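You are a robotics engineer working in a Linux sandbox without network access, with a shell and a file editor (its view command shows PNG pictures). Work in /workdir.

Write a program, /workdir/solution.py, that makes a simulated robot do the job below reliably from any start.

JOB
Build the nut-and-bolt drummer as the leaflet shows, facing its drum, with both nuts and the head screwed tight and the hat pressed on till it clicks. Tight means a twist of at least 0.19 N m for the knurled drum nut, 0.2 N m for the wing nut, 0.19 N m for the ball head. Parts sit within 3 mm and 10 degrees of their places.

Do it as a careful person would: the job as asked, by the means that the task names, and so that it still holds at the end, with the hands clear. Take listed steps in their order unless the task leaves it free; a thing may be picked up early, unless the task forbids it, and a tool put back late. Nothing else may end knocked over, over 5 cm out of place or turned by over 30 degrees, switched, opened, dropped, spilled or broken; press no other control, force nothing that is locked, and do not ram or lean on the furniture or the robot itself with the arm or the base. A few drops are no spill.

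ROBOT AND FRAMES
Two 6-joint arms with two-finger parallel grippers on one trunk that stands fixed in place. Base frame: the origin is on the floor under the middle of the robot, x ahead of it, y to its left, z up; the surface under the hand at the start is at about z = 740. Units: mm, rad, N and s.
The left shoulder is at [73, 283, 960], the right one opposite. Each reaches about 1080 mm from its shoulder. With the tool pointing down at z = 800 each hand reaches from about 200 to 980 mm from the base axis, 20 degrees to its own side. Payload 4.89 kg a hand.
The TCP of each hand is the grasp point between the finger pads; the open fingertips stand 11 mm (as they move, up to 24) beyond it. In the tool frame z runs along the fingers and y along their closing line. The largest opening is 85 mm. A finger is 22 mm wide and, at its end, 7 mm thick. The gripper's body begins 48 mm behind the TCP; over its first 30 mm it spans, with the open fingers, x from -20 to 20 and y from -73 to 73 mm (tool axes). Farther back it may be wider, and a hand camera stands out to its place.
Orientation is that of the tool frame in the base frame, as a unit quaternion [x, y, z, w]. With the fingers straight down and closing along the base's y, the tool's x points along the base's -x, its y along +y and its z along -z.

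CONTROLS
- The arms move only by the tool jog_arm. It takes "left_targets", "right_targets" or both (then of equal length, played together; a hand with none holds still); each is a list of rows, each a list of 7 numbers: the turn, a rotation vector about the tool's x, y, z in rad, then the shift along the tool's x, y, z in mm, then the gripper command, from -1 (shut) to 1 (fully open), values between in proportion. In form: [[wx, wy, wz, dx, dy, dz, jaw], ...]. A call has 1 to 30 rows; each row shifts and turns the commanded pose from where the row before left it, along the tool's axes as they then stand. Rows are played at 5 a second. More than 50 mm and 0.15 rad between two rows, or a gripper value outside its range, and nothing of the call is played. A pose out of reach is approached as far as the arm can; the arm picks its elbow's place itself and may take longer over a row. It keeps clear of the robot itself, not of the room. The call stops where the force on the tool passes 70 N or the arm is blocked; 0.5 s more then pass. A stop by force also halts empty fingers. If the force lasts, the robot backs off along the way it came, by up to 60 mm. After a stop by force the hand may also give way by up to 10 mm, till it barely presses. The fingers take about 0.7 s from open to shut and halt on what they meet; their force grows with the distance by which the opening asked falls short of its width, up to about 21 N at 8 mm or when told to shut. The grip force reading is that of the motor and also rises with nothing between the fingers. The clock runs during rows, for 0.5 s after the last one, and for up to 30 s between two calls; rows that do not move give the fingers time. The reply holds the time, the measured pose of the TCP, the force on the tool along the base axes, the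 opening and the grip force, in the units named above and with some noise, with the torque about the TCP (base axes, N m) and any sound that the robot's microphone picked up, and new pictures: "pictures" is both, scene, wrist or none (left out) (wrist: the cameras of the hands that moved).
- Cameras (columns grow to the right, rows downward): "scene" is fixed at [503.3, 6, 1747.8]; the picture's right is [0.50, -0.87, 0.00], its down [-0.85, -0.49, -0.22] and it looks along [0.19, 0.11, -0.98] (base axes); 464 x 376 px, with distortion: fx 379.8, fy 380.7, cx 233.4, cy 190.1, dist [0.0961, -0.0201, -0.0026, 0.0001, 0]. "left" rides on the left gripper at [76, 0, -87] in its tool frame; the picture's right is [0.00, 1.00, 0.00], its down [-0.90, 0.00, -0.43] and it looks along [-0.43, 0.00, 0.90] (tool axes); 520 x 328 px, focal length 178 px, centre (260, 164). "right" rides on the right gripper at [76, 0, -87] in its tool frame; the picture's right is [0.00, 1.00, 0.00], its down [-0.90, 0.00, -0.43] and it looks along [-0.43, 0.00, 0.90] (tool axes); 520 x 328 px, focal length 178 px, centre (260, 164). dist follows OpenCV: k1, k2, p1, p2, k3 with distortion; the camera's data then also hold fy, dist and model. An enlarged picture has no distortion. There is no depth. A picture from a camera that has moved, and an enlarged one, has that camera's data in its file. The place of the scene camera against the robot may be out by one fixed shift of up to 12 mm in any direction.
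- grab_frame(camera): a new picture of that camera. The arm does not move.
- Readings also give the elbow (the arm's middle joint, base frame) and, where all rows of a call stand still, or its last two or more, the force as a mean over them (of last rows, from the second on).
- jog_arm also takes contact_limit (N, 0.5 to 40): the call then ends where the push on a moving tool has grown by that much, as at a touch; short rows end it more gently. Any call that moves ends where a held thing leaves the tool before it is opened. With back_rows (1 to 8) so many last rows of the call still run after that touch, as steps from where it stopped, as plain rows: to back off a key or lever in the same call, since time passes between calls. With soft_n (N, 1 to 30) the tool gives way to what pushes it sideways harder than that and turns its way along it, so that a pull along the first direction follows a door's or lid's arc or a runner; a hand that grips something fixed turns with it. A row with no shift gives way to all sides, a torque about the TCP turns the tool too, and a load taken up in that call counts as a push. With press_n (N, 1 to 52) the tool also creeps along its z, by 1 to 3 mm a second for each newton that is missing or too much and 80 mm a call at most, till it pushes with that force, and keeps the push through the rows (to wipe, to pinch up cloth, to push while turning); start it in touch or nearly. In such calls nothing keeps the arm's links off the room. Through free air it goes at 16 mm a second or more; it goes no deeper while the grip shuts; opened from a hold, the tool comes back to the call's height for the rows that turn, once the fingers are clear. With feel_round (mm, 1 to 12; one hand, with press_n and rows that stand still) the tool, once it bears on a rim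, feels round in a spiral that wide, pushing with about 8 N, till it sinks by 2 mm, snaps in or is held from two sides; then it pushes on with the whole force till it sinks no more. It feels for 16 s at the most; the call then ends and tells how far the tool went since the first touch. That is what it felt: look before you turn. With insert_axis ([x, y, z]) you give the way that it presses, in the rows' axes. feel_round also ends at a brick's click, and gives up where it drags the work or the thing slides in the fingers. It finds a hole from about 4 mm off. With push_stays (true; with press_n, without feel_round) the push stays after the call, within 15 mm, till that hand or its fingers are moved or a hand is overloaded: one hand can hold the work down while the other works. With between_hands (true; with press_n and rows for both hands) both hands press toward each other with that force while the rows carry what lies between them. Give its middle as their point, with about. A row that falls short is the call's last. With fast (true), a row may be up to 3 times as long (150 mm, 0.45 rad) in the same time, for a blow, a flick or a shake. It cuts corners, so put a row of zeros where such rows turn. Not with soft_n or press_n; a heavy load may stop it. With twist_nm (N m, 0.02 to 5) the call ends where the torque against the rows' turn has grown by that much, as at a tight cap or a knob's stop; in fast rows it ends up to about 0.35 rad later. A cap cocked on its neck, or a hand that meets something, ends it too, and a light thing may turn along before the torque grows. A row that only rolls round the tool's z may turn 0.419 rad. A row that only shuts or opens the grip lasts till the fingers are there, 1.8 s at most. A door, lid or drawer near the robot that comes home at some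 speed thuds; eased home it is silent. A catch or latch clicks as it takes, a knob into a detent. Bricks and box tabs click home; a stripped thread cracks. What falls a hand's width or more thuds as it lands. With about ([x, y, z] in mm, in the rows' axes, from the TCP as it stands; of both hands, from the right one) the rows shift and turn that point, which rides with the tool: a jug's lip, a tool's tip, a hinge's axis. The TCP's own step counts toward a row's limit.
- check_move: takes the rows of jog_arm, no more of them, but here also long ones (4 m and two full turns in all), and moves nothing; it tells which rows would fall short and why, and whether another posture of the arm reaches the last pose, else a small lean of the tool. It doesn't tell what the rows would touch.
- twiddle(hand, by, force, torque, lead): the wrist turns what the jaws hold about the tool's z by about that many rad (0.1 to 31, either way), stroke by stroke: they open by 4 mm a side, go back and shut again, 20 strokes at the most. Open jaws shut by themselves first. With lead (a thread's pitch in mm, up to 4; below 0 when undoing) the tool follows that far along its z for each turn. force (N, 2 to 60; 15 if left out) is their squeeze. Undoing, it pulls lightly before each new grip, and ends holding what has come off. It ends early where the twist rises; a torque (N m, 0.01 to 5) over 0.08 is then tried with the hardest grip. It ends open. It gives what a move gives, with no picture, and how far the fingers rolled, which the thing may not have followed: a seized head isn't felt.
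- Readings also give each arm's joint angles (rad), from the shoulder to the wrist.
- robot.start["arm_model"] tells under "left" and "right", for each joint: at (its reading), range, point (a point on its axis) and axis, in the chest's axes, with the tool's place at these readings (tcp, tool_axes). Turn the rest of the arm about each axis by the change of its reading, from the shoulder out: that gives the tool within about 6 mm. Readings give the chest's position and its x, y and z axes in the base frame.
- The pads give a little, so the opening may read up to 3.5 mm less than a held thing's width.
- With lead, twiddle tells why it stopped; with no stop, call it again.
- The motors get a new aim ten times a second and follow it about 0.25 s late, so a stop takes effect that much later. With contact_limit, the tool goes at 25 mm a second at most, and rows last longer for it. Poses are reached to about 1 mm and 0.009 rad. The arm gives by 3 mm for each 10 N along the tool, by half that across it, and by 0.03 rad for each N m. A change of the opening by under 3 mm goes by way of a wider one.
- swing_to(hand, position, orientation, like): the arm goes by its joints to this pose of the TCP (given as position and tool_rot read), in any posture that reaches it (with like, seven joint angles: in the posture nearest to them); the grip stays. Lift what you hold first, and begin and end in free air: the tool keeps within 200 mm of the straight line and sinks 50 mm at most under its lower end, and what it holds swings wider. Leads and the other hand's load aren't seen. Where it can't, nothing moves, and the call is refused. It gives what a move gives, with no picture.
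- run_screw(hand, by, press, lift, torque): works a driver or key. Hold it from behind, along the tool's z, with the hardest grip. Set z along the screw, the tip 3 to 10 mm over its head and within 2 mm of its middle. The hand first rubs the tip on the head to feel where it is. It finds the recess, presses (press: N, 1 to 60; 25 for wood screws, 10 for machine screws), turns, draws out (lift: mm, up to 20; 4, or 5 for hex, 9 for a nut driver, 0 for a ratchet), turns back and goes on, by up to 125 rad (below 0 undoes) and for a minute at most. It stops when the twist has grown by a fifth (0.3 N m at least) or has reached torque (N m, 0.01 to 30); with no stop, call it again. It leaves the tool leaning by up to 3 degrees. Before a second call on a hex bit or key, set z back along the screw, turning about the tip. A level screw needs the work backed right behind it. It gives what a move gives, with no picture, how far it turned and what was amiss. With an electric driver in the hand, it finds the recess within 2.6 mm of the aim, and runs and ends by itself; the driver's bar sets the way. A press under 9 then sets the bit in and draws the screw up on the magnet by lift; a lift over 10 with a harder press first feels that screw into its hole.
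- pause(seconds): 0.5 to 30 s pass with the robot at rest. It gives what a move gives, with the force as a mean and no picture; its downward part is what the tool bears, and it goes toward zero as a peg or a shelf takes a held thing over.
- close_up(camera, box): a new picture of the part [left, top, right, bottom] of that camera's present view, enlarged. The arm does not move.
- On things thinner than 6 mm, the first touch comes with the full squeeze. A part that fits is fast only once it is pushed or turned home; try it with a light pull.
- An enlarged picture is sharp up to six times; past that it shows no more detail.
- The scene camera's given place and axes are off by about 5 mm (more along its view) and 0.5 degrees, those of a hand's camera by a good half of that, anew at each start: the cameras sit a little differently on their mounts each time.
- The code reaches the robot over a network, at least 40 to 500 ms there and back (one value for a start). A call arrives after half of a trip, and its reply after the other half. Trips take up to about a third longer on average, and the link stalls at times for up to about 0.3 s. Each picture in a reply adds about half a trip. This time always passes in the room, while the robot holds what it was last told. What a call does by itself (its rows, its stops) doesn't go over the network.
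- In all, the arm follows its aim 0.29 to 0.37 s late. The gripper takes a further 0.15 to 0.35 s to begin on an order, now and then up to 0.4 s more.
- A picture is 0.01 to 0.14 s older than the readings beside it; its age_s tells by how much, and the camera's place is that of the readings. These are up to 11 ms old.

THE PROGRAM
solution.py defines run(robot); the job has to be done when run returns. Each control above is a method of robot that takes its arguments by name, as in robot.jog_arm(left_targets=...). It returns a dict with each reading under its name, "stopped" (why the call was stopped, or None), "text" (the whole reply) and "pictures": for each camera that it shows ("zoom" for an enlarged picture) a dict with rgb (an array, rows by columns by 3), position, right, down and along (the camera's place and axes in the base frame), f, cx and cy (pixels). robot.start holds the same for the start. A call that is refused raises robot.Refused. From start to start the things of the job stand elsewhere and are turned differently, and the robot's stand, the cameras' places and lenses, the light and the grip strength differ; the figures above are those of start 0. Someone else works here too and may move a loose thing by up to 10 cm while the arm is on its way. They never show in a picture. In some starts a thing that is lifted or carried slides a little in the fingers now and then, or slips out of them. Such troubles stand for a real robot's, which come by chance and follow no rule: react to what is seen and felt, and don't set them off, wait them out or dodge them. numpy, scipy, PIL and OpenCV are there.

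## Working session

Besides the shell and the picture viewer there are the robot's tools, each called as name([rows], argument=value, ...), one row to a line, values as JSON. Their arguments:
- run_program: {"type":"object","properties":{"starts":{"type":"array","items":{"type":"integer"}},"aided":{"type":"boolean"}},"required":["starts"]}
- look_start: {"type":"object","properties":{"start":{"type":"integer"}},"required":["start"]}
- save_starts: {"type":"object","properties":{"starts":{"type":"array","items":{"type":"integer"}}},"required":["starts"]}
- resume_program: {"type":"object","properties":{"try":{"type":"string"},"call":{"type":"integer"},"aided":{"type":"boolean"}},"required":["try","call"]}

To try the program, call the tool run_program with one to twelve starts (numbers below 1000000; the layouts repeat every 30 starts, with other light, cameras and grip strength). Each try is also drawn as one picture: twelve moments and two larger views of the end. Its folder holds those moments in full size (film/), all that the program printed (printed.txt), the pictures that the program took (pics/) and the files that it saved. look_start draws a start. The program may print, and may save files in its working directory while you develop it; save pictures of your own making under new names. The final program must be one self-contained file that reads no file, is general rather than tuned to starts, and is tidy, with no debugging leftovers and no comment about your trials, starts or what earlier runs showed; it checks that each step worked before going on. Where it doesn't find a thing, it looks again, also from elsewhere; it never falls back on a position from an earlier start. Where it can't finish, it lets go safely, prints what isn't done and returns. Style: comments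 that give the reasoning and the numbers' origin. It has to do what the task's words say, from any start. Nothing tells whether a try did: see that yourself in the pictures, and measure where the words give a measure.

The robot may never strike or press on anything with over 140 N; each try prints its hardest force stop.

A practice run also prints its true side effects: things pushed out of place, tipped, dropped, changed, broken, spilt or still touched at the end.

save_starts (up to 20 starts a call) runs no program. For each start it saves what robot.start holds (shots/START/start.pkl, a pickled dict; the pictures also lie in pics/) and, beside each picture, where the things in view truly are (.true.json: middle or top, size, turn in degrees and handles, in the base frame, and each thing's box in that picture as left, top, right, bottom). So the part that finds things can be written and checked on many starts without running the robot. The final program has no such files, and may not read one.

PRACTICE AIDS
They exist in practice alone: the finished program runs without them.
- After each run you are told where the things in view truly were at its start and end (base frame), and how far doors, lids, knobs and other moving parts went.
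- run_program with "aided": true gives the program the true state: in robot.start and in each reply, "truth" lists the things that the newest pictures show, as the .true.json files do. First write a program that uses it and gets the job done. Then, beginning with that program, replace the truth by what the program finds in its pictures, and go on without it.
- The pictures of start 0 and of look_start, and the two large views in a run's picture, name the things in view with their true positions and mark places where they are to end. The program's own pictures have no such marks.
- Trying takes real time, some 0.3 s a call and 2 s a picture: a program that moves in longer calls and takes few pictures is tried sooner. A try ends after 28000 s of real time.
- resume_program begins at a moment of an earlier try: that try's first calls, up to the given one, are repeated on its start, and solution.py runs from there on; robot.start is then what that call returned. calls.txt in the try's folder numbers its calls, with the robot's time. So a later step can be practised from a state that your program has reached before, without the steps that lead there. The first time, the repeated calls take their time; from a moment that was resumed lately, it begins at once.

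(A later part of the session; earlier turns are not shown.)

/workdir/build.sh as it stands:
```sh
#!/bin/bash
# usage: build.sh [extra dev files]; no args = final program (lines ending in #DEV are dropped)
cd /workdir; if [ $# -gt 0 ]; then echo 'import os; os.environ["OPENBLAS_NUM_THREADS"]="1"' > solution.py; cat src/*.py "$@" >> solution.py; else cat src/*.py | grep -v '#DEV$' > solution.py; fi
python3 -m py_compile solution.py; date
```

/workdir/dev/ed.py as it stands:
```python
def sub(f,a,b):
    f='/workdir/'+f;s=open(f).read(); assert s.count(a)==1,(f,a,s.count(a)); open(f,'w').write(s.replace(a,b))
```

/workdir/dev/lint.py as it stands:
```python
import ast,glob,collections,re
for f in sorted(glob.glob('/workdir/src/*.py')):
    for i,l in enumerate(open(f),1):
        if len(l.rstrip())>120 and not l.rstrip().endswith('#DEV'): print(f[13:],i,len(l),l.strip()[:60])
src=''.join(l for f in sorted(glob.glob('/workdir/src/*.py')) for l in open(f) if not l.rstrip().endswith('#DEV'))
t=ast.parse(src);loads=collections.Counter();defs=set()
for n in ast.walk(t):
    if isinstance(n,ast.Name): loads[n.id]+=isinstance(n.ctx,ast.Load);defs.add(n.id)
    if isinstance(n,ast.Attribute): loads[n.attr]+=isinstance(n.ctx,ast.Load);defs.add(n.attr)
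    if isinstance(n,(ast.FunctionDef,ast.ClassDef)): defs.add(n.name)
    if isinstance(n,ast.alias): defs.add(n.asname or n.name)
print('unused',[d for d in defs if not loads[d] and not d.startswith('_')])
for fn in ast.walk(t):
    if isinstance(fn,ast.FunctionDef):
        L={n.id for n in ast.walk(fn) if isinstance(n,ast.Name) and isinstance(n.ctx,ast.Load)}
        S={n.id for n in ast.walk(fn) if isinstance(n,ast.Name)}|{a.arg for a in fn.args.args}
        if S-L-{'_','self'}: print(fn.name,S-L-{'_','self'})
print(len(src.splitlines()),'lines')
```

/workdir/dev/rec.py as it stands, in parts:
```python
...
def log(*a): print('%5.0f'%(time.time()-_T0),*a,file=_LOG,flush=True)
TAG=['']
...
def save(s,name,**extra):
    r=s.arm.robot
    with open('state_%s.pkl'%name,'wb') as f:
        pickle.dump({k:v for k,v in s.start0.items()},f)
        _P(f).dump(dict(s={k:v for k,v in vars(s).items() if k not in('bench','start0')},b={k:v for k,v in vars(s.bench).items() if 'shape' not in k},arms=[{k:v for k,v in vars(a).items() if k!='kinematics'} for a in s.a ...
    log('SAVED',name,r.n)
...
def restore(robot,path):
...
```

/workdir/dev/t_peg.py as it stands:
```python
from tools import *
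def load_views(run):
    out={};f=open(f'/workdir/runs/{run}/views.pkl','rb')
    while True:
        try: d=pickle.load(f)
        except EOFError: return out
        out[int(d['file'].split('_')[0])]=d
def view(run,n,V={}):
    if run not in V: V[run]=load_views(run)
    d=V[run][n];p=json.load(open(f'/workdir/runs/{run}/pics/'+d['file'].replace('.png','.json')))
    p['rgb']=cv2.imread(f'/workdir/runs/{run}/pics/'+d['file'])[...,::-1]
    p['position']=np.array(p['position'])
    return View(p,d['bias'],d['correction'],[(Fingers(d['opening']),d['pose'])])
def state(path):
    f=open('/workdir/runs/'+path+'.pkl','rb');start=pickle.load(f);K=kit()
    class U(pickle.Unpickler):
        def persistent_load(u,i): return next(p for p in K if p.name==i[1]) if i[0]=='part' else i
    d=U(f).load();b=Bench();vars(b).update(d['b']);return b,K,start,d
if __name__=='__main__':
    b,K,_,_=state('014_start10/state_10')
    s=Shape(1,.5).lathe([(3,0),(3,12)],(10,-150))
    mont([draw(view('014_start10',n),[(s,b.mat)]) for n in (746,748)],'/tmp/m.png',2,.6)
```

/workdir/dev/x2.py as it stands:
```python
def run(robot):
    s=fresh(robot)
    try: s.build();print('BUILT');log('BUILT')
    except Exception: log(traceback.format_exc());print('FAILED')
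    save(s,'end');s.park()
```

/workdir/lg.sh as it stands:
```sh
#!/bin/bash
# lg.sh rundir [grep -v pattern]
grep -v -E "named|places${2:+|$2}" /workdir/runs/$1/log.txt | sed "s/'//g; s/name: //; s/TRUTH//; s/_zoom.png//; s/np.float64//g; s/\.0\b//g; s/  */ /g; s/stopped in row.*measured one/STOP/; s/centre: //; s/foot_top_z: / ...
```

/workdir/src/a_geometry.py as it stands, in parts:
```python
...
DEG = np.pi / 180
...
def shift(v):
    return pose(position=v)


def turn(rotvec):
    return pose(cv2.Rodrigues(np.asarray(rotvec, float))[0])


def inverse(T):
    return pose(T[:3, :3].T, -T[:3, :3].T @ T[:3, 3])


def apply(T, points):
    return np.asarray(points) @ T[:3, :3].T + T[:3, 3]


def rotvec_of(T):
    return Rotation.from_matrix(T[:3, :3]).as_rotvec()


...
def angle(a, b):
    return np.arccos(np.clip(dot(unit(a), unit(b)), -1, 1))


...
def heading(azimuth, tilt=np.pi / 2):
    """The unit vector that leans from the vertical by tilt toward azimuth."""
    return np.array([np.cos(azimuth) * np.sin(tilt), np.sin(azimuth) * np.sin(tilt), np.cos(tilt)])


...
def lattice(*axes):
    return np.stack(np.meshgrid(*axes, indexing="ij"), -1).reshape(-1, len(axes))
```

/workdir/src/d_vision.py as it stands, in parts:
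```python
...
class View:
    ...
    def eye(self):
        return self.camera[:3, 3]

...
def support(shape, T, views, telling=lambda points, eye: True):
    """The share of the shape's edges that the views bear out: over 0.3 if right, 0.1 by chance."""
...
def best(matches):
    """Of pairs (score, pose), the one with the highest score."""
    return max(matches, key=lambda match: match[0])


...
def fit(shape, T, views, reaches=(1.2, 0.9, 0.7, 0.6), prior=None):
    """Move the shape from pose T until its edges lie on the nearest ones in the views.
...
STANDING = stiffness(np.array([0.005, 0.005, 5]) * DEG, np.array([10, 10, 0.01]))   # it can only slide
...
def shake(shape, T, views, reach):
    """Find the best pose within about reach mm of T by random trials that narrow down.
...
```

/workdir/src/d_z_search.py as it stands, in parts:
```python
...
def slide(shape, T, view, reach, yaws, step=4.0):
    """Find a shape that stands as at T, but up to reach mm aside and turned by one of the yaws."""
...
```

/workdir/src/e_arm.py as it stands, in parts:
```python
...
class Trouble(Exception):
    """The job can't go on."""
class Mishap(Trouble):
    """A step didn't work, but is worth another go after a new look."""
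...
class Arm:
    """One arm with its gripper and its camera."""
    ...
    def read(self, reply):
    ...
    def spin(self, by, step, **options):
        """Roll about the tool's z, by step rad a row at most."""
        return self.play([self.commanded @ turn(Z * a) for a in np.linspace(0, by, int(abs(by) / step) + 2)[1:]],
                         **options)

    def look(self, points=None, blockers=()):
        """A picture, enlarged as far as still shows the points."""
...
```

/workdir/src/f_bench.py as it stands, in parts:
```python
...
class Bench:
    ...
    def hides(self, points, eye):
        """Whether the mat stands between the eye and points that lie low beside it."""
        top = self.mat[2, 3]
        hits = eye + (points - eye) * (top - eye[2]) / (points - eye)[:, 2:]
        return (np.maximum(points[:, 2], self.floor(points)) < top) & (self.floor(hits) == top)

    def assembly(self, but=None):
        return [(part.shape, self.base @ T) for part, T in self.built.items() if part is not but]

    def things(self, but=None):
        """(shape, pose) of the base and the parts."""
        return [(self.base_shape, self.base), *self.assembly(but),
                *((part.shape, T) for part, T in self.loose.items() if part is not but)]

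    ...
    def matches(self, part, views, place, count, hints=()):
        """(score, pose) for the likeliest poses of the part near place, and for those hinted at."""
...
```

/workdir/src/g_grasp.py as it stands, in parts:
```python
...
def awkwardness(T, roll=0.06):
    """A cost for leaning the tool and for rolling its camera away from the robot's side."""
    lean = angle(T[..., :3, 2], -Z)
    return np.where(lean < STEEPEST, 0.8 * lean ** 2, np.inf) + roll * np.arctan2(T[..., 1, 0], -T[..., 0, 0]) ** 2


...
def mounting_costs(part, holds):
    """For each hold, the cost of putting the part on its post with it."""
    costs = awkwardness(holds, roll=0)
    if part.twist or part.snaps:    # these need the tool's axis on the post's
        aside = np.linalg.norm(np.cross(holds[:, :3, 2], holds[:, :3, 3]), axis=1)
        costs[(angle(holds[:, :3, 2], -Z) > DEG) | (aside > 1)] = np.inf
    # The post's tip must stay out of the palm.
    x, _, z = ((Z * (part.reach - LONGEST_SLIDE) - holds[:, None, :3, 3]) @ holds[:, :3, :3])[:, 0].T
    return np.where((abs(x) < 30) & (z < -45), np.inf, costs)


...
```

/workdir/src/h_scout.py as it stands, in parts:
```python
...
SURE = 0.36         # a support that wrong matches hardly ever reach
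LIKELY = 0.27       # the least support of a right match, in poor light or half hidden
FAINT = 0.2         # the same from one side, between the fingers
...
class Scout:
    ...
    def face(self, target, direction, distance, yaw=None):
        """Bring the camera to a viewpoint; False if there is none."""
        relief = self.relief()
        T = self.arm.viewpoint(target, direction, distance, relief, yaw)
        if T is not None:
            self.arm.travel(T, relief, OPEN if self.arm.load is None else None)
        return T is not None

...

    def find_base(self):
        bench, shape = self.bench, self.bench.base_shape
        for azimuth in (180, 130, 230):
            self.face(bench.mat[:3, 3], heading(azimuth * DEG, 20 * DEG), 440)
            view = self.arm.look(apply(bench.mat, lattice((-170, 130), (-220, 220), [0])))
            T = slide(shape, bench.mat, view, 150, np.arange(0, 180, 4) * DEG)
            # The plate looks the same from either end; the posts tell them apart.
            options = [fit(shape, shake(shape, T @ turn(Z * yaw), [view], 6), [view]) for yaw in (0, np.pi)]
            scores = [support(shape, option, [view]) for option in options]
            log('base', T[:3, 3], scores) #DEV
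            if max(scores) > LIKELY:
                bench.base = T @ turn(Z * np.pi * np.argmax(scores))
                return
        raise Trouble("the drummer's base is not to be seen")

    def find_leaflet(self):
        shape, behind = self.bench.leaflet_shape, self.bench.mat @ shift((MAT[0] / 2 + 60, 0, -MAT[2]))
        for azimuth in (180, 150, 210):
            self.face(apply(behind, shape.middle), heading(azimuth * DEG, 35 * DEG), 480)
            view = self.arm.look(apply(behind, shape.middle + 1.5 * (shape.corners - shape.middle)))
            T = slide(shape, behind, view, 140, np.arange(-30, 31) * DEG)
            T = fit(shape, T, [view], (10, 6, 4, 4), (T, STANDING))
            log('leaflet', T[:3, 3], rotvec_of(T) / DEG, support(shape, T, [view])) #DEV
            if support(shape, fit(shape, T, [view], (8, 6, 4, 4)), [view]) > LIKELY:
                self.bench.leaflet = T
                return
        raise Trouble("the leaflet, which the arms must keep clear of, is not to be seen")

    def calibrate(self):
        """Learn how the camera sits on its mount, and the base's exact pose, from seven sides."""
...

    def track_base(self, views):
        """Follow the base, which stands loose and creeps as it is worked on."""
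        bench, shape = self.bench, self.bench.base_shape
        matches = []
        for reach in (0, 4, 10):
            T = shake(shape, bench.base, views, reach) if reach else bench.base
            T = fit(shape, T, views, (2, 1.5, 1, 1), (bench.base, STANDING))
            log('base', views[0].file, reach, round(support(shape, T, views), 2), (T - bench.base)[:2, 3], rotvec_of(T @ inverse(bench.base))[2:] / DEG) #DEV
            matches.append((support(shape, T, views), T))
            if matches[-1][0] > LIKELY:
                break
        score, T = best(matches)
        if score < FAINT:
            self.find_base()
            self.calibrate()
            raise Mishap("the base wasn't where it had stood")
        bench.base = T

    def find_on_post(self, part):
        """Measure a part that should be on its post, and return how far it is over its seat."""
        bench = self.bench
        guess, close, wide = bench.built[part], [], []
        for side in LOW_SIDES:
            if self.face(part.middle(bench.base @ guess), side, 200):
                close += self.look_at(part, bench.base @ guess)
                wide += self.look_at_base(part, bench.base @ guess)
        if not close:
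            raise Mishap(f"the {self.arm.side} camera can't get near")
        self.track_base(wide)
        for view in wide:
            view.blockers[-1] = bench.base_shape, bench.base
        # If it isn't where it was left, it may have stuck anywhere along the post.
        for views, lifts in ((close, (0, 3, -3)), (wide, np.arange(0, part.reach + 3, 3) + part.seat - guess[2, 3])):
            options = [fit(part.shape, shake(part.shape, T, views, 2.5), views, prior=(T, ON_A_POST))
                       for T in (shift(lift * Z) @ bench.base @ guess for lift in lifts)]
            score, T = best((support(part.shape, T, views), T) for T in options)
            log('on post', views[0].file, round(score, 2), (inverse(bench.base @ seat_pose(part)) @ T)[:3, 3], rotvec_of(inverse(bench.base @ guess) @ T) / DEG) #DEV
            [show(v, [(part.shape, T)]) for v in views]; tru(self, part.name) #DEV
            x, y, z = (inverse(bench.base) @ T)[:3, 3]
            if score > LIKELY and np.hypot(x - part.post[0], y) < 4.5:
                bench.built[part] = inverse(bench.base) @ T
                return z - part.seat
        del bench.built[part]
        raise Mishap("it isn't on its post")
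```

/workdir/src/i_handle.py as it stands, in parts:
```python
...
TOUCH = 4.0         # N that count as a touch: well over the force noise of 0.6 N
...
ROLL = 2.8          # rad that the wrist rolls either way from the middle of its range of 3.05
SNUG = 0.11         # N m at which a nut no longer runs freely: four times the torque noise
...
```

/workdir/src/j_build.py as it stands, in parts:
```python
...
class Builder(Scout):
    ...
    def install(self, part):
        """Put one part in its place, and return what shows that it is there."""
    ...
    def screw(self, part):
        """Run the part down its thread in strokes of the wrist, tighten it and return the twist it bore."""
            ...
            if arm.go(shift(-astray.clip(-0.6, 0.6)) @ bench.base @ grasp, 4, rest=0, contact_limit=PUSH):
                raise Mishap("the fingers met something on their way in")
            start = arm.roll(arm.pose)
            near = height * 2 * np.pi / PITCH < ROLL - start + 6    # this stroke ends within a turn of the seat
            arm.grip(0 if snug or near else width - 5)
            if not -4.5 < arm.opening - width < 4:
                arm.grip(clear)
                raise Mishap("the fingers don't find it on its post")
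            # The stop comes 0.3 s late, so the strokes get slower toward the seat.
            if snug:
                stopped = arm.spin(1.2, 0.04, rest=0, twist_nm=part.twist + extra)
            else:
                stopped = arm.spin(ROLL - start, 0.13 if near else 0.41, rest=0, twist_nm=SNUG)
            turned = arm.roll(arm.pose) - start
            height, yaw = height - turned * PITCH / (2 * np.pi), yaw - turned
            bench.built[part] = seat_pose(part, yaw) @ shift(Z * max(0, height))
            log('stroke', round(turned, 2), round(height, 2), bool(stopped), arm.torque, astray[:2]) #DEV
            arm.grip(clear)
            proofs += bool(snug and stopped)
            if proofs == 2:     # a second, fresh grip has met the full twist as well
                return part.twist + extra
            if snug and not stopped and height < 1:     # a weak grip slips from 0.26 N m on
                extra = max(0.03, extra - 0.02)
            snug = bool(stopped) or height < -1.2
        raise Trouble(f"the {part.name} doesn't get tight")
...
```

```bash
cd /workdir && python - <<'E'
import sys; sys.path.insert(0,'dev')
from ed import sub
sub('src/j_build.py','''            # The stop comes 0.3 s late, so the strokes get slower toward the seat.
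            if snug:
                stopped = arm.spin(1.2, 0.04, rest=0, twist_nm=part.twist + extra)
            else:
                stopped = arm.spin(ROLL - start, 0.13 if near else 0.41, rest=0, twist_nm=SNUG)
''','''            # The stop comes 0.3 s late, so the strokes get slower toward the seat. The push
            # follows the thread, and holds the base down, which would else turn along from 0.4 N m on.
            if snug:    # the stop counts from what twist the grip has already put on the wing nut
                more = max(0.08, part.twist + extra - arm.torque[2] * bool(part.fold))
                stopped = arm.spin(1.15, 0.04, rest=0, twist_nm=more, press_n=TOUCH)
            else:
                stopped = arm.spin(ROLL - start, 0.13 if near else 0.41, rest=0, twist_nm=SNUG, press_n=TOUCH)
''')
sub('src/j_build.py','''bool(stopped), arm.torque, astray[:2])''','''bool(stopped), arm.torque, astray[:2], arm.force, (arm.pose - bench.base @ grasp)[2, 3].round(1))''')
sub('src/h_scout.py','''        matches = []
        for reach in (0, 4, 10):
            T = shake(shape, bench.base, views, reach) if reach else bench.base
            T = fit(shape, T, views, (2, 1.5, 1, 1), (bench.base, STANDING))
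            log('base', views[0].file, reach, round(support(shape, T, views), 2), (T - bench.base)[:2, 3], rotvec_of(T @ inverse(bench.base))[2:] / DEG) #DEV
            matches.append((support(shape, T, views), T))
            if matches[-1][0] > LIKELY:
                break
        score, T = best(matches)
        if score < FAINT:
            self.find_base()
            self.calibrate()
            raise Mishap("the base wasn't where it had stood")
''','''
        def match(T, doubt):
            T = fit(shape, T, views, (2, 1.5, 1, 1), (bench.base, STANDING))
            log('base', views[0].file, doubt, round(support(shape, T, views), 2), (T - bench.base)[:2, 3], rotvec_of(T @ inverse(bench.base))[2:] / DEG) #DEV
            return support(shape, T, views) - doubt, T
        score, T = match(bench.base, 0)
        if score < SURE:
            # Its long straight edges match others by chance, so a far move needs the more support.
            far = slide(shape, bench.base, views[0], 32, np.arange(-45, 46, 3) * DEG)
            score, T = best([(score, T), match(shake(shape, bench.base, views, 4), 0.04),
                             match(shake(shape, far, views, 4), 0.16)])
        if score < FAINT:
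            self.find_base()
            raise Mishap("the base wasn't where it had stood")
''')
sub('src/g_grasp.py','''    costs = awkwardness(holds, roll=0)
''','''    # From more than 45 degrees aside, the hand's camera sees too little of the base to aim by.
    sight = angle(holds[:, :3] @ Arm.CAMERA[:, 3], Z)
    costs = awkwardness(holds, roll=0) + 2 * (sight - 45 * DEG).clip(0)
''')
E
cat dev/tools.py | head -20; python - <<'E'
import sys; sys.path.insert(0,'/workdir/dev')
from t_peg import *
V=load_views('027_start30'); print([k for k in V if k>780])
E
grep -n -E " base \[" runs/027_start30/log.txt | cut -c1-150
```

```text
import os;os.environ["OPENBLAS_NUM_THREADS"]="1"
import sys,glob,pickle,json,time
sys.path.insert(0,'/workdir');sys.path.insert(0,'/workdir/dev')
from mont import mont
from truth import truth,matc
for _f in sorted(glob.glob('/workdir/src/*.py')): exec(compile(open(_f).read(),_f,'exec'))
np.set_printoptions(precision=2,suppress=True,linewidth=170)
def draw(view,items,up=2,crop=None):
    im=cv2.resize(view.rgb.astype(np.uint8),None,fx=up,fy=up,interpolation=cv2.INTER_CUBIC)
    allp=[]
    for shape,T in items:
        px=view.outline(shape,T)[1];allp.append(px)
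        for p in (px+.5)*up: 
            cv2.circle(im,(int(p[0]),int(p[1])),1,(255,0,255),-1)
    if crop:
        allp=np.vstack(allp) if allp else allp
        c=(allp.min(0)+allp.max(0))/2*up if len(allp) else view.size/2*up
        im=cv2.getRectSubPix(im,(crop,crop),(float(int(c[0]))+.5,float(int(c[1]))+.5))
    return im
def vec6(x): return shift(x[3:])@turn(np.array(x[:3])*.01)
[784, 785, 791, 792, 799, 800, 804, 806, 808]
1:   13 base [691.57  76.72 751.  ] [np.float64(0.3804803154156103), np.float64(0.6855800035385453)]
75:  976 base [689.52  58.04 751.01] [np.float64(0.38580996419245206), np.float64(0.5963273108444631)]
166: 1948 base [705.52  54.04 751.01] [np.float64(0.31073493771502914), np.float64(0.44715542282971676)]
182: 2107 base [797.52  26.04 751.01] [np.float64(0.2563755750858953), np.float64(0.1586694594507952)]
183: 2116 base [681.52  -1.96 751.01] [np.float64(0.24156595503436334), np.float64(0.20898119900109158)]
184: 2124 base [713.52 -13.96 751.01] [np.float64(0.25900598785892226), np.float64(0.24573563415843744)]
```

```bash
cd /workdir && tail -5 src/b_shape.py | cat -A | tail -3 | cut -c1-50; python - <<'E'
import sys; sys.path.insert(0,'dev')
from ed import sub
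s=open('src/b_shape.py').read().rstrip('\n')
s+='''


class Group:
    """Shapes that move as one with the first of them, to be searched for like a single shape."""

    def __init__(self, first, others):
        self.members = [(first, np.eye(4)), *others]    # (shape, pose)
        self.middle, self.radius = first.middle, first.radius

    def edges(self, eye):
        seen = []
        for shape, T in self.members:
            rows = shape.edges(apply(inverse(T), eye))
            rows = np.c_[apply(T, rows[:, :3]), rows[:, 3:6] @ T[:3, :3].T, rows[:, 6]]
            for other, back in ((other, inverse(U)) for other, U in self.members if other is not shape):
                rows = rows[~other.hides(apply(back, rows[:, :3]), apply(back, eye))]
            seen.append(rows)
        return np.vstack(seen)
'''
open('src/b_shape.py','w').write(s)
sub('src/f_bench.py','''    def things(self, but=None):
''','''    def drummer(self):
        """The base with all that is on it so far."""
        return Group(self.base_shape, [(part.shape, T) for part, T in self.built.items()])

    def things(self, but=None):
''')
E
head -4 src/c_parts.py | cat -A | cut -c1-30
cat > dev/t_base.py <<'E'
from t_peg import *
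b,K,_,_=state('027_start30/state_end')
G=b.drummer()
V=load_views('027_start30')
for n in (804,806,808):
    v=view('027_start30',n);t=time.time()
    opts=[]
    for half in (0,180):
        T=slide(G,b.mat,v,150,np.arange(half,half+180,4)*DEG)
        O=fit(G,shake(G,T,[v],6),[v]);print(n,T[:2,3],rotvec_of(T)[2]/DEG,O[:3,3],rotvec_of(O)/DEG,support(G,O,[v]),time.time()-t)
E
cd dev; python t_base.py
```

```text
        ahead = rows[:, :3] + 2 * self.voxel * uni
        return rows[map_coordinates(depth, (ahead 
$
$
$
# ----------------------------
# The kit. Sizes were measured
804 [737.52 -17.96] 163.9404395726572 [735.5  -16.61 752.22] [ -0.28   0.07 166.09] 0.4872621311498376 3.4902517795562744
804 [737.52  -9.96] -156.05956014999907 [731.85  -8.23 754.23] [  -3.56   -0.6  -153.39] 0.2005739962206667 6.385688781738281
806 [733.52 -13.96] 167.9404395662719 [735.51 -16.4  751.2 ] [ -0.08   0.28 166.2 ] 0.5176779596150426 2.745816230773926
806 [713.52  -9.96] -12.059560275100674 [711.56  -9.86 756.02] [ -1.8   -0.44 -13.05] 0.3354386566675812 5.641736030578613
808 [737.52 -17.96] 163.9404395726572 [734.93 -16.72 752.83] [  0.11  -0.42 165.88] 0.48972569794081366 3.049159526824951
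808 [713.52  -9.96] -20.0595602699557 [710.76 -10.23 754.75] [  1.7    0.28 -14.68] 0.30545556788078 6.055140018463135
```

```bash
cd /workdir && python - <<'E'
import sys; sys.path.insert(0,'dev')
from ed import sub
s=open('src/h_scout.py').read()
a=s.index('    def find_base(self):');b=s.index('    def find_leaflet')
s=s[:a]+'''    def find_base(self):
        bench, shape = self.bench, self.bench.drummer()
        for azimuth in (180, 130, 230):
            self.face(bench.mat[:3, 3], heading(azimuth * DEG, 20 * DEG), 440)
            view = self.arm.look(apply(bench.mat, lattice((-170, 130), (-220, 220), [0])))
            # The plate looks the same from either end; only a close fit of the posts tells them apart.
            options = [slide(shape, bench.mat, view, 150, np.arange(first, first + 180, 4) * DEG) for first in (0, 180)]
            score, T = best((support(shape, fit(shape, shake(shape, T, [view], 6), [view]), [view]), T) for T in options)
            log('base', T[:3, 3], score) #DEV
            if score > LIKELY:
                bench.base = fit(shape, T, [view], (6, 5, 4, 3, 2), (T, STANDING))
                return
        raise Trouble("the drummer's base is not to be seen")

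'''+s[b:]
open('src/h_scout.py','w').write(s)
E
cat > dev/t_base.py <<'E'
from t_peg import *
import tools
tools.log=print
class S(Scout):
    def __init__(s,b): s.bench=b
    def find_base(s): print('FIND')
def go(run,st,ns,xy,yaw,name,drop=()):
    b,K,_,_=state(run+'/state_'+st);part=[p for p in K if p.name==name][0]
    b.base=shift((*xy,b.mat[2,3]))@turn(Z*yaw*DEG)
    vs=[view(run,n) for n in ns]
    for v,n in zip(vs,ns): v.blockers+=b.assembly();v.file=n
    t=time.time()
    try: S(b).track_base(vs)
    except Mishap: pass
    print(' ->',b.base[:2,3],rotvec_of(b.base)[2]/DEG,round(time.time()-t,1))
go('027_start30','3',(383,384),(695.8,80.3),-92.4,'knurled drum nut')
go('027_start30','end',(728,729),(689.2,63.5),-96.5,'wing nut')
go('027_start30','end',(791,792),(707.6,58.4),-116.3,'wing nut')
b,K,_,_=state('027_start30/state_end');G=b.drummer()
for n in (804,806,808):
    v=view('027_start30',n);T=slide(G,b.mat,v,150,np.arange(0,180,4)*DEG);T=fit(G,T,[v],(6,5,4,3,2),(T,STANDING));print(T[:2,3],rotvec_of(T)/DEG)
E
cd dev; python t_base.py
```

```text
base 383 0 0.13 [-0.3   0.58] [-0.01]
base 383 0.04 0.14 [-3.33  0.67] [1.86]
base 383 0.16 0.63 [6.59 0.05] [-25.25]
 -> [702.39  80.35] -117.65473215683205 1.8
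base 728 0 0.08 [0.03 0.11] [-0.32]
base 728 0.04 0.13 [1.53 4.47] [-2.08]
base 728 0.16 0.35 [1.22 3.42] [-38.39]
FIND
 -> [689.2  63.5] -96.50000000000003 1.9
base 791 0 0.03 [-0.06 -0.08] [-0.09]
base 791 0.04 0.12 [ 2.38 -1.12] [-3.84]
base 791 0.16 0.54 [ 8.45 -7.12] [-11.86]
 -> [716.05  51.28] -128.1596602236555 1.9
[735.75 -16.81] [ -0.    -0.01 166.07]
[735.49 -16.29] [ -0.    -0.01 166.16]
[735.37 -16.86] [ -0.    -0.01 165.9 ]
```

```bash
cd /workdir && python - <<'E'
import sys; sys.path.insert(0,'dev')
s=open('src/h_scout.py').read()
a=s.index('    def track_base(self');b=s.index('    def find_on_post')
s=s[:a]+'''    def track_base(self, views):
        """Follow the base, which stands loose and creeps as it is worked on."""
        bench, shape = self.bench, self.bench.base_shape
        matches = []
        for reach in (0, 4):
            T = shake(shape, bench.base, views, reach) if reach else bench.base
            T = fit(shape, T, views, (2, 1.5, 1, 1), (bench.base, STANDING))
            log('base', views[0].file, reach, round(support(shape, T, views), 2), (T - bench.base)[:2, 3], rotvec_of(T @ inverse(bench.base))[2:] / DEG) #DEV
            # Its long straight edges match others by chance, so a move needs the more support.
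            matches.append((support(shape, T, views) - 0.01 * reach, T))
            if matches[-1][0] > SURE:
                break
        score, T = best(matches)
        if score < FAINT:
            self.find_base()
            raise Mishap("the base wasn't where it had stood")
        bench.base = T

'''+s[b:]
open('src/h_scout.py','w').write(s)
E
cat > dev/x3.py <<'E'
def run(robot):
    s,_=restore(robot,'027_start30/state_2')
    try:
        while s.to_do:
            save(s, str(12 - len(s.to_do)));TAG[0]=s.to_do[0].name
            print(s.to_do[0].name,s.install(s.to_do[0]));s.to_do.pop(0)
            if len(s.to_do)==9: break
    except Exception: log(traceback.format_exc());print('FAILED')
    save(s,'end')
E
./build.sh dev/rec.py dev/x3.py
```

```text
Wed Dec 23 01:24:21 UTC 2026
```

resume_program(try="027_start30", call=261)

```text
start 30: the program ran to its end; ended at 555 s after 119 calls; force stops 0; side effects: none; picture: runs/028_start30/film.png
truly, at the start (base frame, mm): copper drum middle [843.0, -194.0, 769.0], turned -140.0 degrees; drum skin middle [670.0, -155.0, 764.0], turned -90.0 degrees; cymbal tube middle [750.0, -70.0, 786.0], turned -90.0 degrees; cymbal middle [755.0, -155.0, 765.0], turned -90.0 degrees; long stool nut middle [842.0, 74.0, 765.0], turned 140.0 degrees; leg piece middle [759.0, 214.0, 759.0], turned -176.0 degrees; body spring middle [586.0, 304.0, 759.0], turned -59.0 degrees; arm piece middle [823.0, 338.0, 757.0], turned 45.0 degrees; knurled drum nut middle [605.0, 255.0, 749.0], turned -126.0 degrees; wing nut middle [873.0, 4.0, 746.0], turned -90.0 degrees; ball head middle [728.0, 308.0, 767.0], turned 51.0 degrees; hat middle [797.0, 139.0, 758.0], turned -144.0 degrees; folded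 blue t-shirt middle [720.0, -378.0, 771.0], turned -89.0 degrees; folded blue t-shirt middle [728.0, -373.0, 750.0], turned -91.0 degrees; drummer base middle [695.0, 80.0, 804.0], turned -90.0 degrees; green work mat middle [740.0, 80.0, 767.0], turned -90.0 degrees
truly, at the end (base frame, mm): copper drum middle [696.0, 68.0, 777.0], turned -141.0 degrees; drum skin middle [695.0, 68.0, 796.0], turned -45.0 degrees; cymbal tube middle [750.0, -70.0, 786.0], turned -90.0 degrees; cymbal middle [755.0, -155.0, 765.0], turned -90.0 degrees; long stool nut middle [842.0, 74.0, 765.0], turned 140.0 degrees; leg piece middle [759.0, 214.0, 759.0], turned -176.0 degrees; body spring middle [586.0, 304.0, 759.0], turned -59.0 degrees; arm piece middle [823.0, 338.0, 757.0], turned 45.0 degrees; knurled drum nut middle [695.0, 68.0, 805.0], turned -161.0 degrees; wing nut middle [873.0, 4.0, 746.0], turned -90.0 degrees; ball head middle [728.0, 308.0, 767.0], turned 51.0 degrees; hat middle [797.0, 139.0, 758.0], turned -144.0 degrees; drummer base middle [695.0, 80.0, 804.0], turned -90.0 degrees; green work mat middle [740.0, 80.0, 767.0], turned -90.0 degrees; red t-shirt middle [737.0, 547.0, 779.0], its own corners (two of the hem, then the upper outer ends) [[763.0, 486.0, 745.0], [716.0, 537.0, 745.0], [749.0, 654.0, 745.0], [778.0, 571.0, 745.0]], the middle of its top edge [756.0, 562.0, 823.0], 17% lying open; drummer leaflet middle [1012.0, 88.0, 873.0], turned -90.0 degrees
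knurled drum nut +0.2 mm from its seat, tight at 0.29 N m
```

```bash
cd /workdir; W=130 ./lg.sh 028_start30 | tail -n +6; grep press_n runs/028_start30/calls.log | tail -3 | sed 's/ q \[.*\] / /' | cut -c1-330
```

```text
 342 held 312 [0.48 0.44 0.41 0.38 0.38 0.38 0.12] tool shift [-0.11 -0.03 0.09] turn [-0.02 -0.02 0.01]
 344 base 313 0 0.59 [-0.31 -0.19] [-0.04]
 363 hover 0 [0.3 0.27 8.26] [ 0.16 -0.28 -0.07]
 368 touch [-0.01 0.28 6.06] [-0.4 -1. 0.4]
 388 first turn None [ 0.34 -0.66 5.46] [ 0.5 -1.8 4.1]
 396 pull 1.5 [ 0.34 -0.72 5.46] [ 0.74 -0.55 -2.57]
 418 base 333 0 0.65 [0.29 0.23] [0.04]
 418 on post 332 0.54 [ 0.17 -0.22 5.22] [-1.74 0.17 6.77]
 430 base 343 0 0.56 [-0.36 -0.44] [-0.09]
 453 stroke 5.6 4.33 False [0.01 0.03 0. ] [-0.38 -0.44] [-0.5 1.4 2.3] -0.5
 462 base 350 0 0.62 [-0.46 -0.01] [0.07]
 481 stroke 5.59 3.44 False [0.02 0.06 0.03] [-0.83 -0.45] [-0.5 -0.8 3.1] -2.2
 490 base 358 0 0.62 [0.33 0.09] [0.12]
 510 stroke 5.6 2.55 False [0.04 0.04 0.02] [-0.48 -0.36] [-1.6 -0.4 4. ] -2.2
 519 base 365 0 0.64 [-0.24 0.14] [-0.02]
 539 stroke 5.61 1.66 False [0.03 0.05 0.01] [-0.73 -0.23] [-0.3 -0.1 4.1] -1.8
 549 base 373 0 0.62 [ 0.08 -0.15] [-0.01]
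 592 stroke 5.59 0.77 False [0.06 0.05 0.04] [-0.64 -0.37] [1.3 1.8 3.5] -1.8
 602 base 381 0 0.63 [-0.25 -0.25] [-0.06]
 642 stroke 5.61 -0.13 False [-0.05 0.04 0.11] [-0.91 -0.63] [-2. 0.8 4.5] -2.6
 655 base 390 0 0.65 [0.03 0.08] [0.03]
 663 stroke 0.06 -0.14 True [ 0. 0. -0.12] [-0.87 -0.55] [-0.7 -1.9 0.1] -1.6
 668 base 397 0 0.63 [ 0.13 -0.01] [-0.02]
 683 stroke 0.26 -0.18 True [ 0. 0.02 -0.25] [-0.75 -0.57] [-0.3 -0.2 0.1] -0.9
 689 base 404 0 0.64 [ 0.2 -0.15] [-0.05]
 699 stroke 0.27 -0.22 True [ 0.01 0.04 -0.26] [-0.57 -0.72] [-0.5 0.2 0.3] -1.2
 710 base 415 0 0.69 [0.58 0.39] [-0.09]
 710 on post 414 0.51 [-0.13 -0.35 0.18] [ 1.4 -1.11 12.75]
 711 SAVED end 380
354 t 524.8 jog_arm l 30 {'twist_nm': 0.11, 'press_n': 4.0} p [694.4, 68.3, 822.6] o 24.3 43.0 F [-0.7, -1.9, 0.1] M [0.0, 0.0, -0.12] stopped in row 3 (left hand): the torque grew by the amount asked; the commanded pose is now the measured one
361 t 535.0 jog_arm l 29 {'twist_nm': np.float64(0.29000000000000004), 'press_n': 4.0} p [695.3, 67.8, 823.3] o 23.8 43.1 F [-0.3, -0.2, 0.1] M [0.0, 0.02, -0.25] stopped in row 8 (left hand): the torque grew by the amount asked; the commanded pose is now the measured one
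368 t 543.2 jog_arm l 29 {'twist_nm': np.float64(0.29000000000000004), 'press_n': 4.0} p [695.4, 67.3, 823.0] o 23.5 42.6 F [-0.5, 0.2, 0.3] M [0.01, 0.04, -0.26] stopped in row 9 (left hand): the torque grew by the amount asked; the commanded pose is now the measured one
```

```bash
cd /workdir && cat dev/strokes.py; python dev/strokes.py 027 2>&1 | cut -c1-220 | head -20; grep -h -m2 "TRUTH.*knurled" runs/025_start3/log.txt | cut -c1-300; ls dev
```

```text
import glob,sys,re
for f in sorted(glob.glob(f'/workdir/runs/{sys.argv[1]}_*/log.txt')):
    print(f.split('/')[3]);o=[]
    for l in open(f):
        w=l.split()
        if w[1:2]==['stroke']: o.append(f"{w[2]}{'*' if w[4]=='True' else ''}@{w[3]}")
        elif w[1:2]==['base'] and o:
            v=float(re.findall(r'\[([^\]]*)\]',l)[-1])
            if abs(v)>.7: o.append(f'(base {v})')
        elif w[1:2]==['SAVED'] and o: print('   ',len(o),' '.join(o[-8:]));o=[]
027_start30
Traceback (most recent call last):
  File "/workdir/dev/strokes.py", line 8, in <module>
    v=float(re.findall(r'\[([^\]]*)\]',l)[-1])
ValueError: could not convert string to float: 'np.float64(0.38580996419245206), np.float64(0.5963273108444631)'
  701    TRUTH {'name': 'knurled drum nut', 'centre': [646.0, -82.0, 810.0], 'yaw': -11.0, 'tilt': 0, 'foot_top_z': [803.0, 817.0]}
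  737    TRUTH {'name': 'knurled drum nut', 'centre': [646.0, -83.0, 810.0], 'yaw': -11.0, 'tilt': 0, 'foot_top_z': [803.0, 817.0]}
cams.pkl
cams7.pkl
collect.py
ed.py
id0.pkl
id1.pkl
lib0.py
lint.py
m2.py
m3.py
m_base.py
m_cal.py
m_parts.py
poses.pkl
rec.py
scores.py
sites.py
strokes.py
t.py
t_base.py
t_clut.py
t_cym.py
t_false.py
t_false2.py
t_id.py
t_id2.py
t_l0.py
t_l1.py
t_peg.py
t_plan.py
t_ref.py
t_rest.py
t_search.py
t_w.py
tools.py
truth.py
v1.py
x1.py
x2.py
x3.py
x4.py
x5.py
```

```bash
cd /workdir && grep -E "^ *(354|355|368|369|370)\b" runs/028_start30/calls.txt | cut -c1-150; cat > dev/x4.py <<'E'
def run(robot):
    def yaw():
        t={x['name']:x for x in robot.grab_frame(camera='left')['truth']}
        return t['knurled drum nut']['yaw'],t.get('drummer base',{}).get('yaw')
    print('start',yaw())
    r=robot.jog_arm(left_targets=[[0,0,0,0,0,0,-1]]);print('grip',r['left_opening'],r['left_wrist_torque'],yaw())
    r=robot.jog_arm(left_targets=[[0,0,0,0,0,1.2,-1]])
    for k in range(16):
        r=robot.jog_arm(left_targets=[[0,0,.025,0,0,0,-1]])
        print(k,r['left_joint angles'][-1],r['left_wrist_torque'][2],yaw(),end=' | ')
E
./build.sh dev/x4.py
```

```text
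354 524.8 s jog_arm
355 526.8 s jog_arm
368 543.2 s jog_arm
369 544.8 s jog_arm
370 546.2 s jog_arm
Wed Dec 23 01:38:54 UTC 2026
```

resume_program(try="028_start30", call=369, aided=true)

```text
start 30: the program ran to its end; ended at 566 s after 36 calls; force stops 0; side effects: dr drum nut is still touched; picture: runs/029_start30/film.png
truly, at the start (base frame, mm): copper drum middle [843.0, -194.0, 769.0], turned -140.0 degrees; drum skin middle [670.0, -155.0, 764.0], turned -90.0 degrees; cymbal tube middle [750.0, -70.0, 786.0], turned -90.0 degrees; cymbal middle [755.0, -155.0, 765.0], turned -90.0 degrees; long stool nut middle [842.0, 74.0, 765.0], turned 140.0 degrees; leg piece middle [759.0, 214.0, 759.0], turned -176.0 degrees; body spring middle [586.0, 304.0, 759.0], turned -59.0 degrees; arm piece middle [823.0, 338.0, 757.0], turned 45.0 degrees; knurled drum nut middle [605.0, 255.0, 749.0], turned -126.0 degrees; wing nut middle [873.0, 4.0, 746.0], turned -90.0 degrees; ball head middle [728.0, 308.0, 767.0], turned 51.0 degrees; hat middle [797.0, 139.0, 758.0], turned -144.0 degrees; folded blue t-shirt middle [720.0, -378.0, 771.0], turned -89.0 degrees; folded blue t-shirt middle [728.0, -373.0, 750.0], turned -91.0 degrees; drummer base middle [695.0, 80.0, 804.0], turned -90.0 degrees; green work mat middle [740.0, 80.0, 767.0], turned -90.0 degrees
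truly, at the end (base frame, mm): copper drum middle [696.0, 68.0, 777.0], turned -141.0 degrees; drum skin middle [695.0, 68.0, 796.0], turned -45.0 degrees; cymbal tube middle [750.0, -70.0, 786.0], turned -90.0 degrees; cymbal middle [755.0, -155.0, 765.0], turned -90.0 degrees; long stool nut middle [842.0, 74.0, 765.0], turned 140.0 degrees; leg piece middle [759.0, 214.0, 759.0], turned -176.0 degrees; body spring middle [586.0, 304.0, 759.0], turned -59.0 degrees; arm piece middle [823.0, 338.0, 757.0], turned 45.0 degrees; knurled drum nut middle [695.0, 68.0, 805.0], turned -177.0 degrees; wing nut middle [873.0, 4.0, 746.0], turned -90.0 degrees; ball head middle [728.0, 308.0, 767.0], turned 51.0 degrees; hat middle [797.0, 139.0, 758.0], turned -144.0 degrees; drummer base middle [696.0, 80.0, 804.0], turned -91.0 degrees; green work mat middle [740.0, 80.0, 767.0], turned -90.0 degrees; drummer leaflet middle [1012.0, 88.0, 873.0], turned -90.0 degrees; folded blue t-shirt middle [720.0, -378.0, 771.0], turned -89.0 degrees
start (-161.0, -90.0)
grip 23.5 [0.02, 0.02, 0.01] (-161.0, -90.0)
0 2.525 0.27 (-161.0, -90.0) | 1 2.501 0.31 (-162.0, -90.0) | 2 2.478 0.34 (-163.0, -90.0) | 3 2.456 0.32 (-165.0, -90.0) | 4 2.428 0.31 (-166.0, -90.0) | 5 2.402 0.36 (-167.0, -90.0) | 6 2.381 0.4 (-168.0, -90.0) | 7 2.354 0.39 (-169.0, -90.0) | 8 2.332 0.42 (-170.0, -90.0) | 9 2.306 0.44 (-171.0, -90.0) | 10 2.279 0.4 (-173.0, -90.0) | 11 2.255 0.43 (-173.0, -90.0) | 12 2.232 0.49 (-174.0, -90.0) | 13 2.21 0.46 (-176.0, -90.0) | 14 2.185 0.42 (-176.0, -91.0) | 15 2.161 0.47 (-177.0, -91.0) |
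```

```bash
cd /workdir
W=130 ./lg.sh 027_start31 | awk '/SAVED 11/,/SAVED end/' | grep -v -E "base" | head -30; grep -B3 "left the tool" runs/027_start31/calls.log | sed 's/ M \[.*\] q \[.*\] / /' | cut -c1-150
```

```text
 2440 SAVED 11 898
 2452 inspect hat 0.48 [806.42 83.1 758.62] [ 0.27 0.23 -0.11] 0
 2452 plan left 0.96 18.6 28.6 final True lean 0 0 tip [0. 0. 3.03] goal [645.74 137.17 874.01]
 2457 last look 963 0.67 [ 0.01 -0.16 0.07]
 2474 MISHAP hat the left hand was stopped in row 9 (left hand): the held thing left the tool
 2545 inspect hat 0.57 [823.01 73.48 747.65] [-0.53 0.03 0.19] 180
 2546 plan left 12.28 32 42 final False lean 0 0 tip [ 5.8 -1.55 5.25] goal [610.29 -60.73 765.34]
 2552 last look 1008 0.75 [ 0.06 -0.02 0.02]
 2567 MISHAP hat the left hand was stopped in row 8 (left hand): the held thing left the tool
 2634 inspect hat 0.58 [855.32 67.57 749.84] [0.46 0.1 0.03] 135
 2635 plan left 12.74 32 42 final False lean 11 44 tip [-4.42 7.65 1.1 ] goal [609.89 -60.33 765.34]
 2644 last look 1050 0.7 [-0.13 0.16 -0.1 ]
 2659 MISHAP hat the left hand was stopped in row 8 (left hand): the held thing left the tool
 2736 inspect hat 0.65 [853.28 66.72 747.88] [-0.02 0.25 -0.17] 174
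 2737 plan right 13.29 32 42 final False lean 6 0 tip [1.55 5.8 7.25] goal [609.89 -60.5 765.34]
 2745 last look 1093 0.62 [0.01 0.15 0.01]
 2760 held 1098 [ 0.67 0.64 0.61 0.58 0.58 0.53 -0.05] tool shift [0.21 0.46 0.18] turn [ 0.08 -0.05 0.03]
 2767 set down [ 0.09 0.3 -0.22] [-0.8 0.4 1.3]
 2788 inspect hat 0.62 [610.68 -60.48 757.89] [ 0.4 -0.35 -0.23] 179
 2788 plan right 7.63 32 42 final False lean 59 53 tip [0.67 2.51 2.25] goal [744.4 -5.09 766.12]
 2795 last look 1113 0.71 [-0.12 0.21 0.07]
 2815 held 1118 [0.73 0.69 0.67 0.41 0.17 0.01 0.02] tool shift [ 0.53 -0.29 0.16] turn [ 0. 0.29 -0.01]
 2823 set down [ 0.11 0.15 -1.1 ] [-0.6 0.5 0.2]
 2853 inspect hat 0.57 [750.2 -13.3 758.31] [ 9.88 -13.06 -9.77] 0
 2853 plan right 0.96 18.6 28.6 final True lean 0 0 tip [0. 0. 3.03] goal [645.74 137.17 874.01]
 2858 last look 1134 0.63 [-0.04 0.33 -0. ]
 2873 held 1139 [0.63 0.6 0.57 0.54 0.45 0.22 0.03] tool shift [ 0.06 0.15 -0.15] turn [-0.01 0.53 0.12]
 2877 held 1141 [0.61 0.58 0.55 0.52 0.48 0.13 0.04] tool shift [ 0.02 0.22 -0.22] turn [-0.02 0.23 0.18]
 2890 hover 0 [ 0.68 -0.09 7.27] [-0.18 -0.23 -0.3 ]
 2901 press 15 [-0.03 -0.44 1.27] [-4.6 -1.8 12.4] True
908 t 1322.4 jog_arm l 9 {'contact_limit': 4.0} p [807.4, 82.1, 777.9] o 28.8 0.0 F [0.0, -0.9, 0.7] 
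909 t 1323.7 jog_arm l 1  p [807.4, 82.1, 778.1] o 18.9 23.9 F [0.0, 0.5, 0.4] 
910 t 1326.1 jog_arm l 8 {'contact_limit': 10.0} p [807.3, 81.9, 797.8] o 18.9 24.3 F [0.1, -0.4, -0.6] 
911 t 1328.6 jog_arm l 10  p [685.6, 125.7, 922.8] o 9.3 0.0 F [-0.1, -1.0, -1.6] heard: thud | stopped in row 9 (left hand): the held thing left the 
--
952 t 1390.2 jog_arm l 9 {'contact_limit': 4.0} p [828.9, 73.6, 772.6] o 42.1 0.1 F [-0.1, 0.5, 0.3] 
953 t 1391.5 jog_arm l 1  p [828.9, 73.6, 772.4] o 30.7 23.4 F [0.4, 0.1, 0.8] 
954 t 1393.9 jog_arm l 8 {'contact_limit': 10.0} p [828.9, 73.5, 792.5] o 30.7 23.7 F [-0.6, 0.2, -0.7] 
955 t 1396.2 jog_arm l 15  p [729.2, 11.6, 866.5] o 22.2 0.1 F [0.6, -0.1, -0.4] stopped in row 8 (left hand): the held thing left the tool; the comma
--
993 t 1461.2 jog_arm l 9 {'contact_limit': 4.0} p [846.0, 61.9, 771.6] o 41.4 0.1 F [0.2, -0.5, 0.6] 
994 t 1462.5 jog_arm l 1  p [846.0, 61.9, 771.5] o 30.8 24.8 F [-0.1, 0.3, -0.5] 
995 t 1464.8 jog_arm l 8 {'contact_limit': 10.0} p [846.1, 62.0, 791.0] o 30.8 24.8 F [-0.7, 0.9, -0.2] 
996 t 1467.1 jog_arm l 19  p [777.4, 24.4, 804.9] o 21.7 0.1 F [0.7, 0.1, -1.5] stopped in row 8 (left hand): the held thing left the tool; the comman
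```

```bash
cd /workdir && python - <<'E'
import sys; sys.path.insert(0,'dev')
from ed import sub
sub('src/j_build.py','more = max(0.08, part.twist + extra - arm.torque[2] * bool(part.fold))','more = max(0.08, part.twist + extra - (float(arm.torque[2]) if part.fold else 0))')
E
./build.sh && python dev/lint.py && ./build.sh dev/rec.py dev/x2.py
```

```text
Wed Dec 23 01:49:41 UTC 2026
h_scout.py 73 122 score, T = best((support(shape, fit(shape, shake(shape, T, [
i_handle.py 203 123 return self.arm.play([turn_about(axis, -Z * a) @ start for a
unused ['run']
2329 lines
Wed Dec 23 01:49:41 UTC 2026
```

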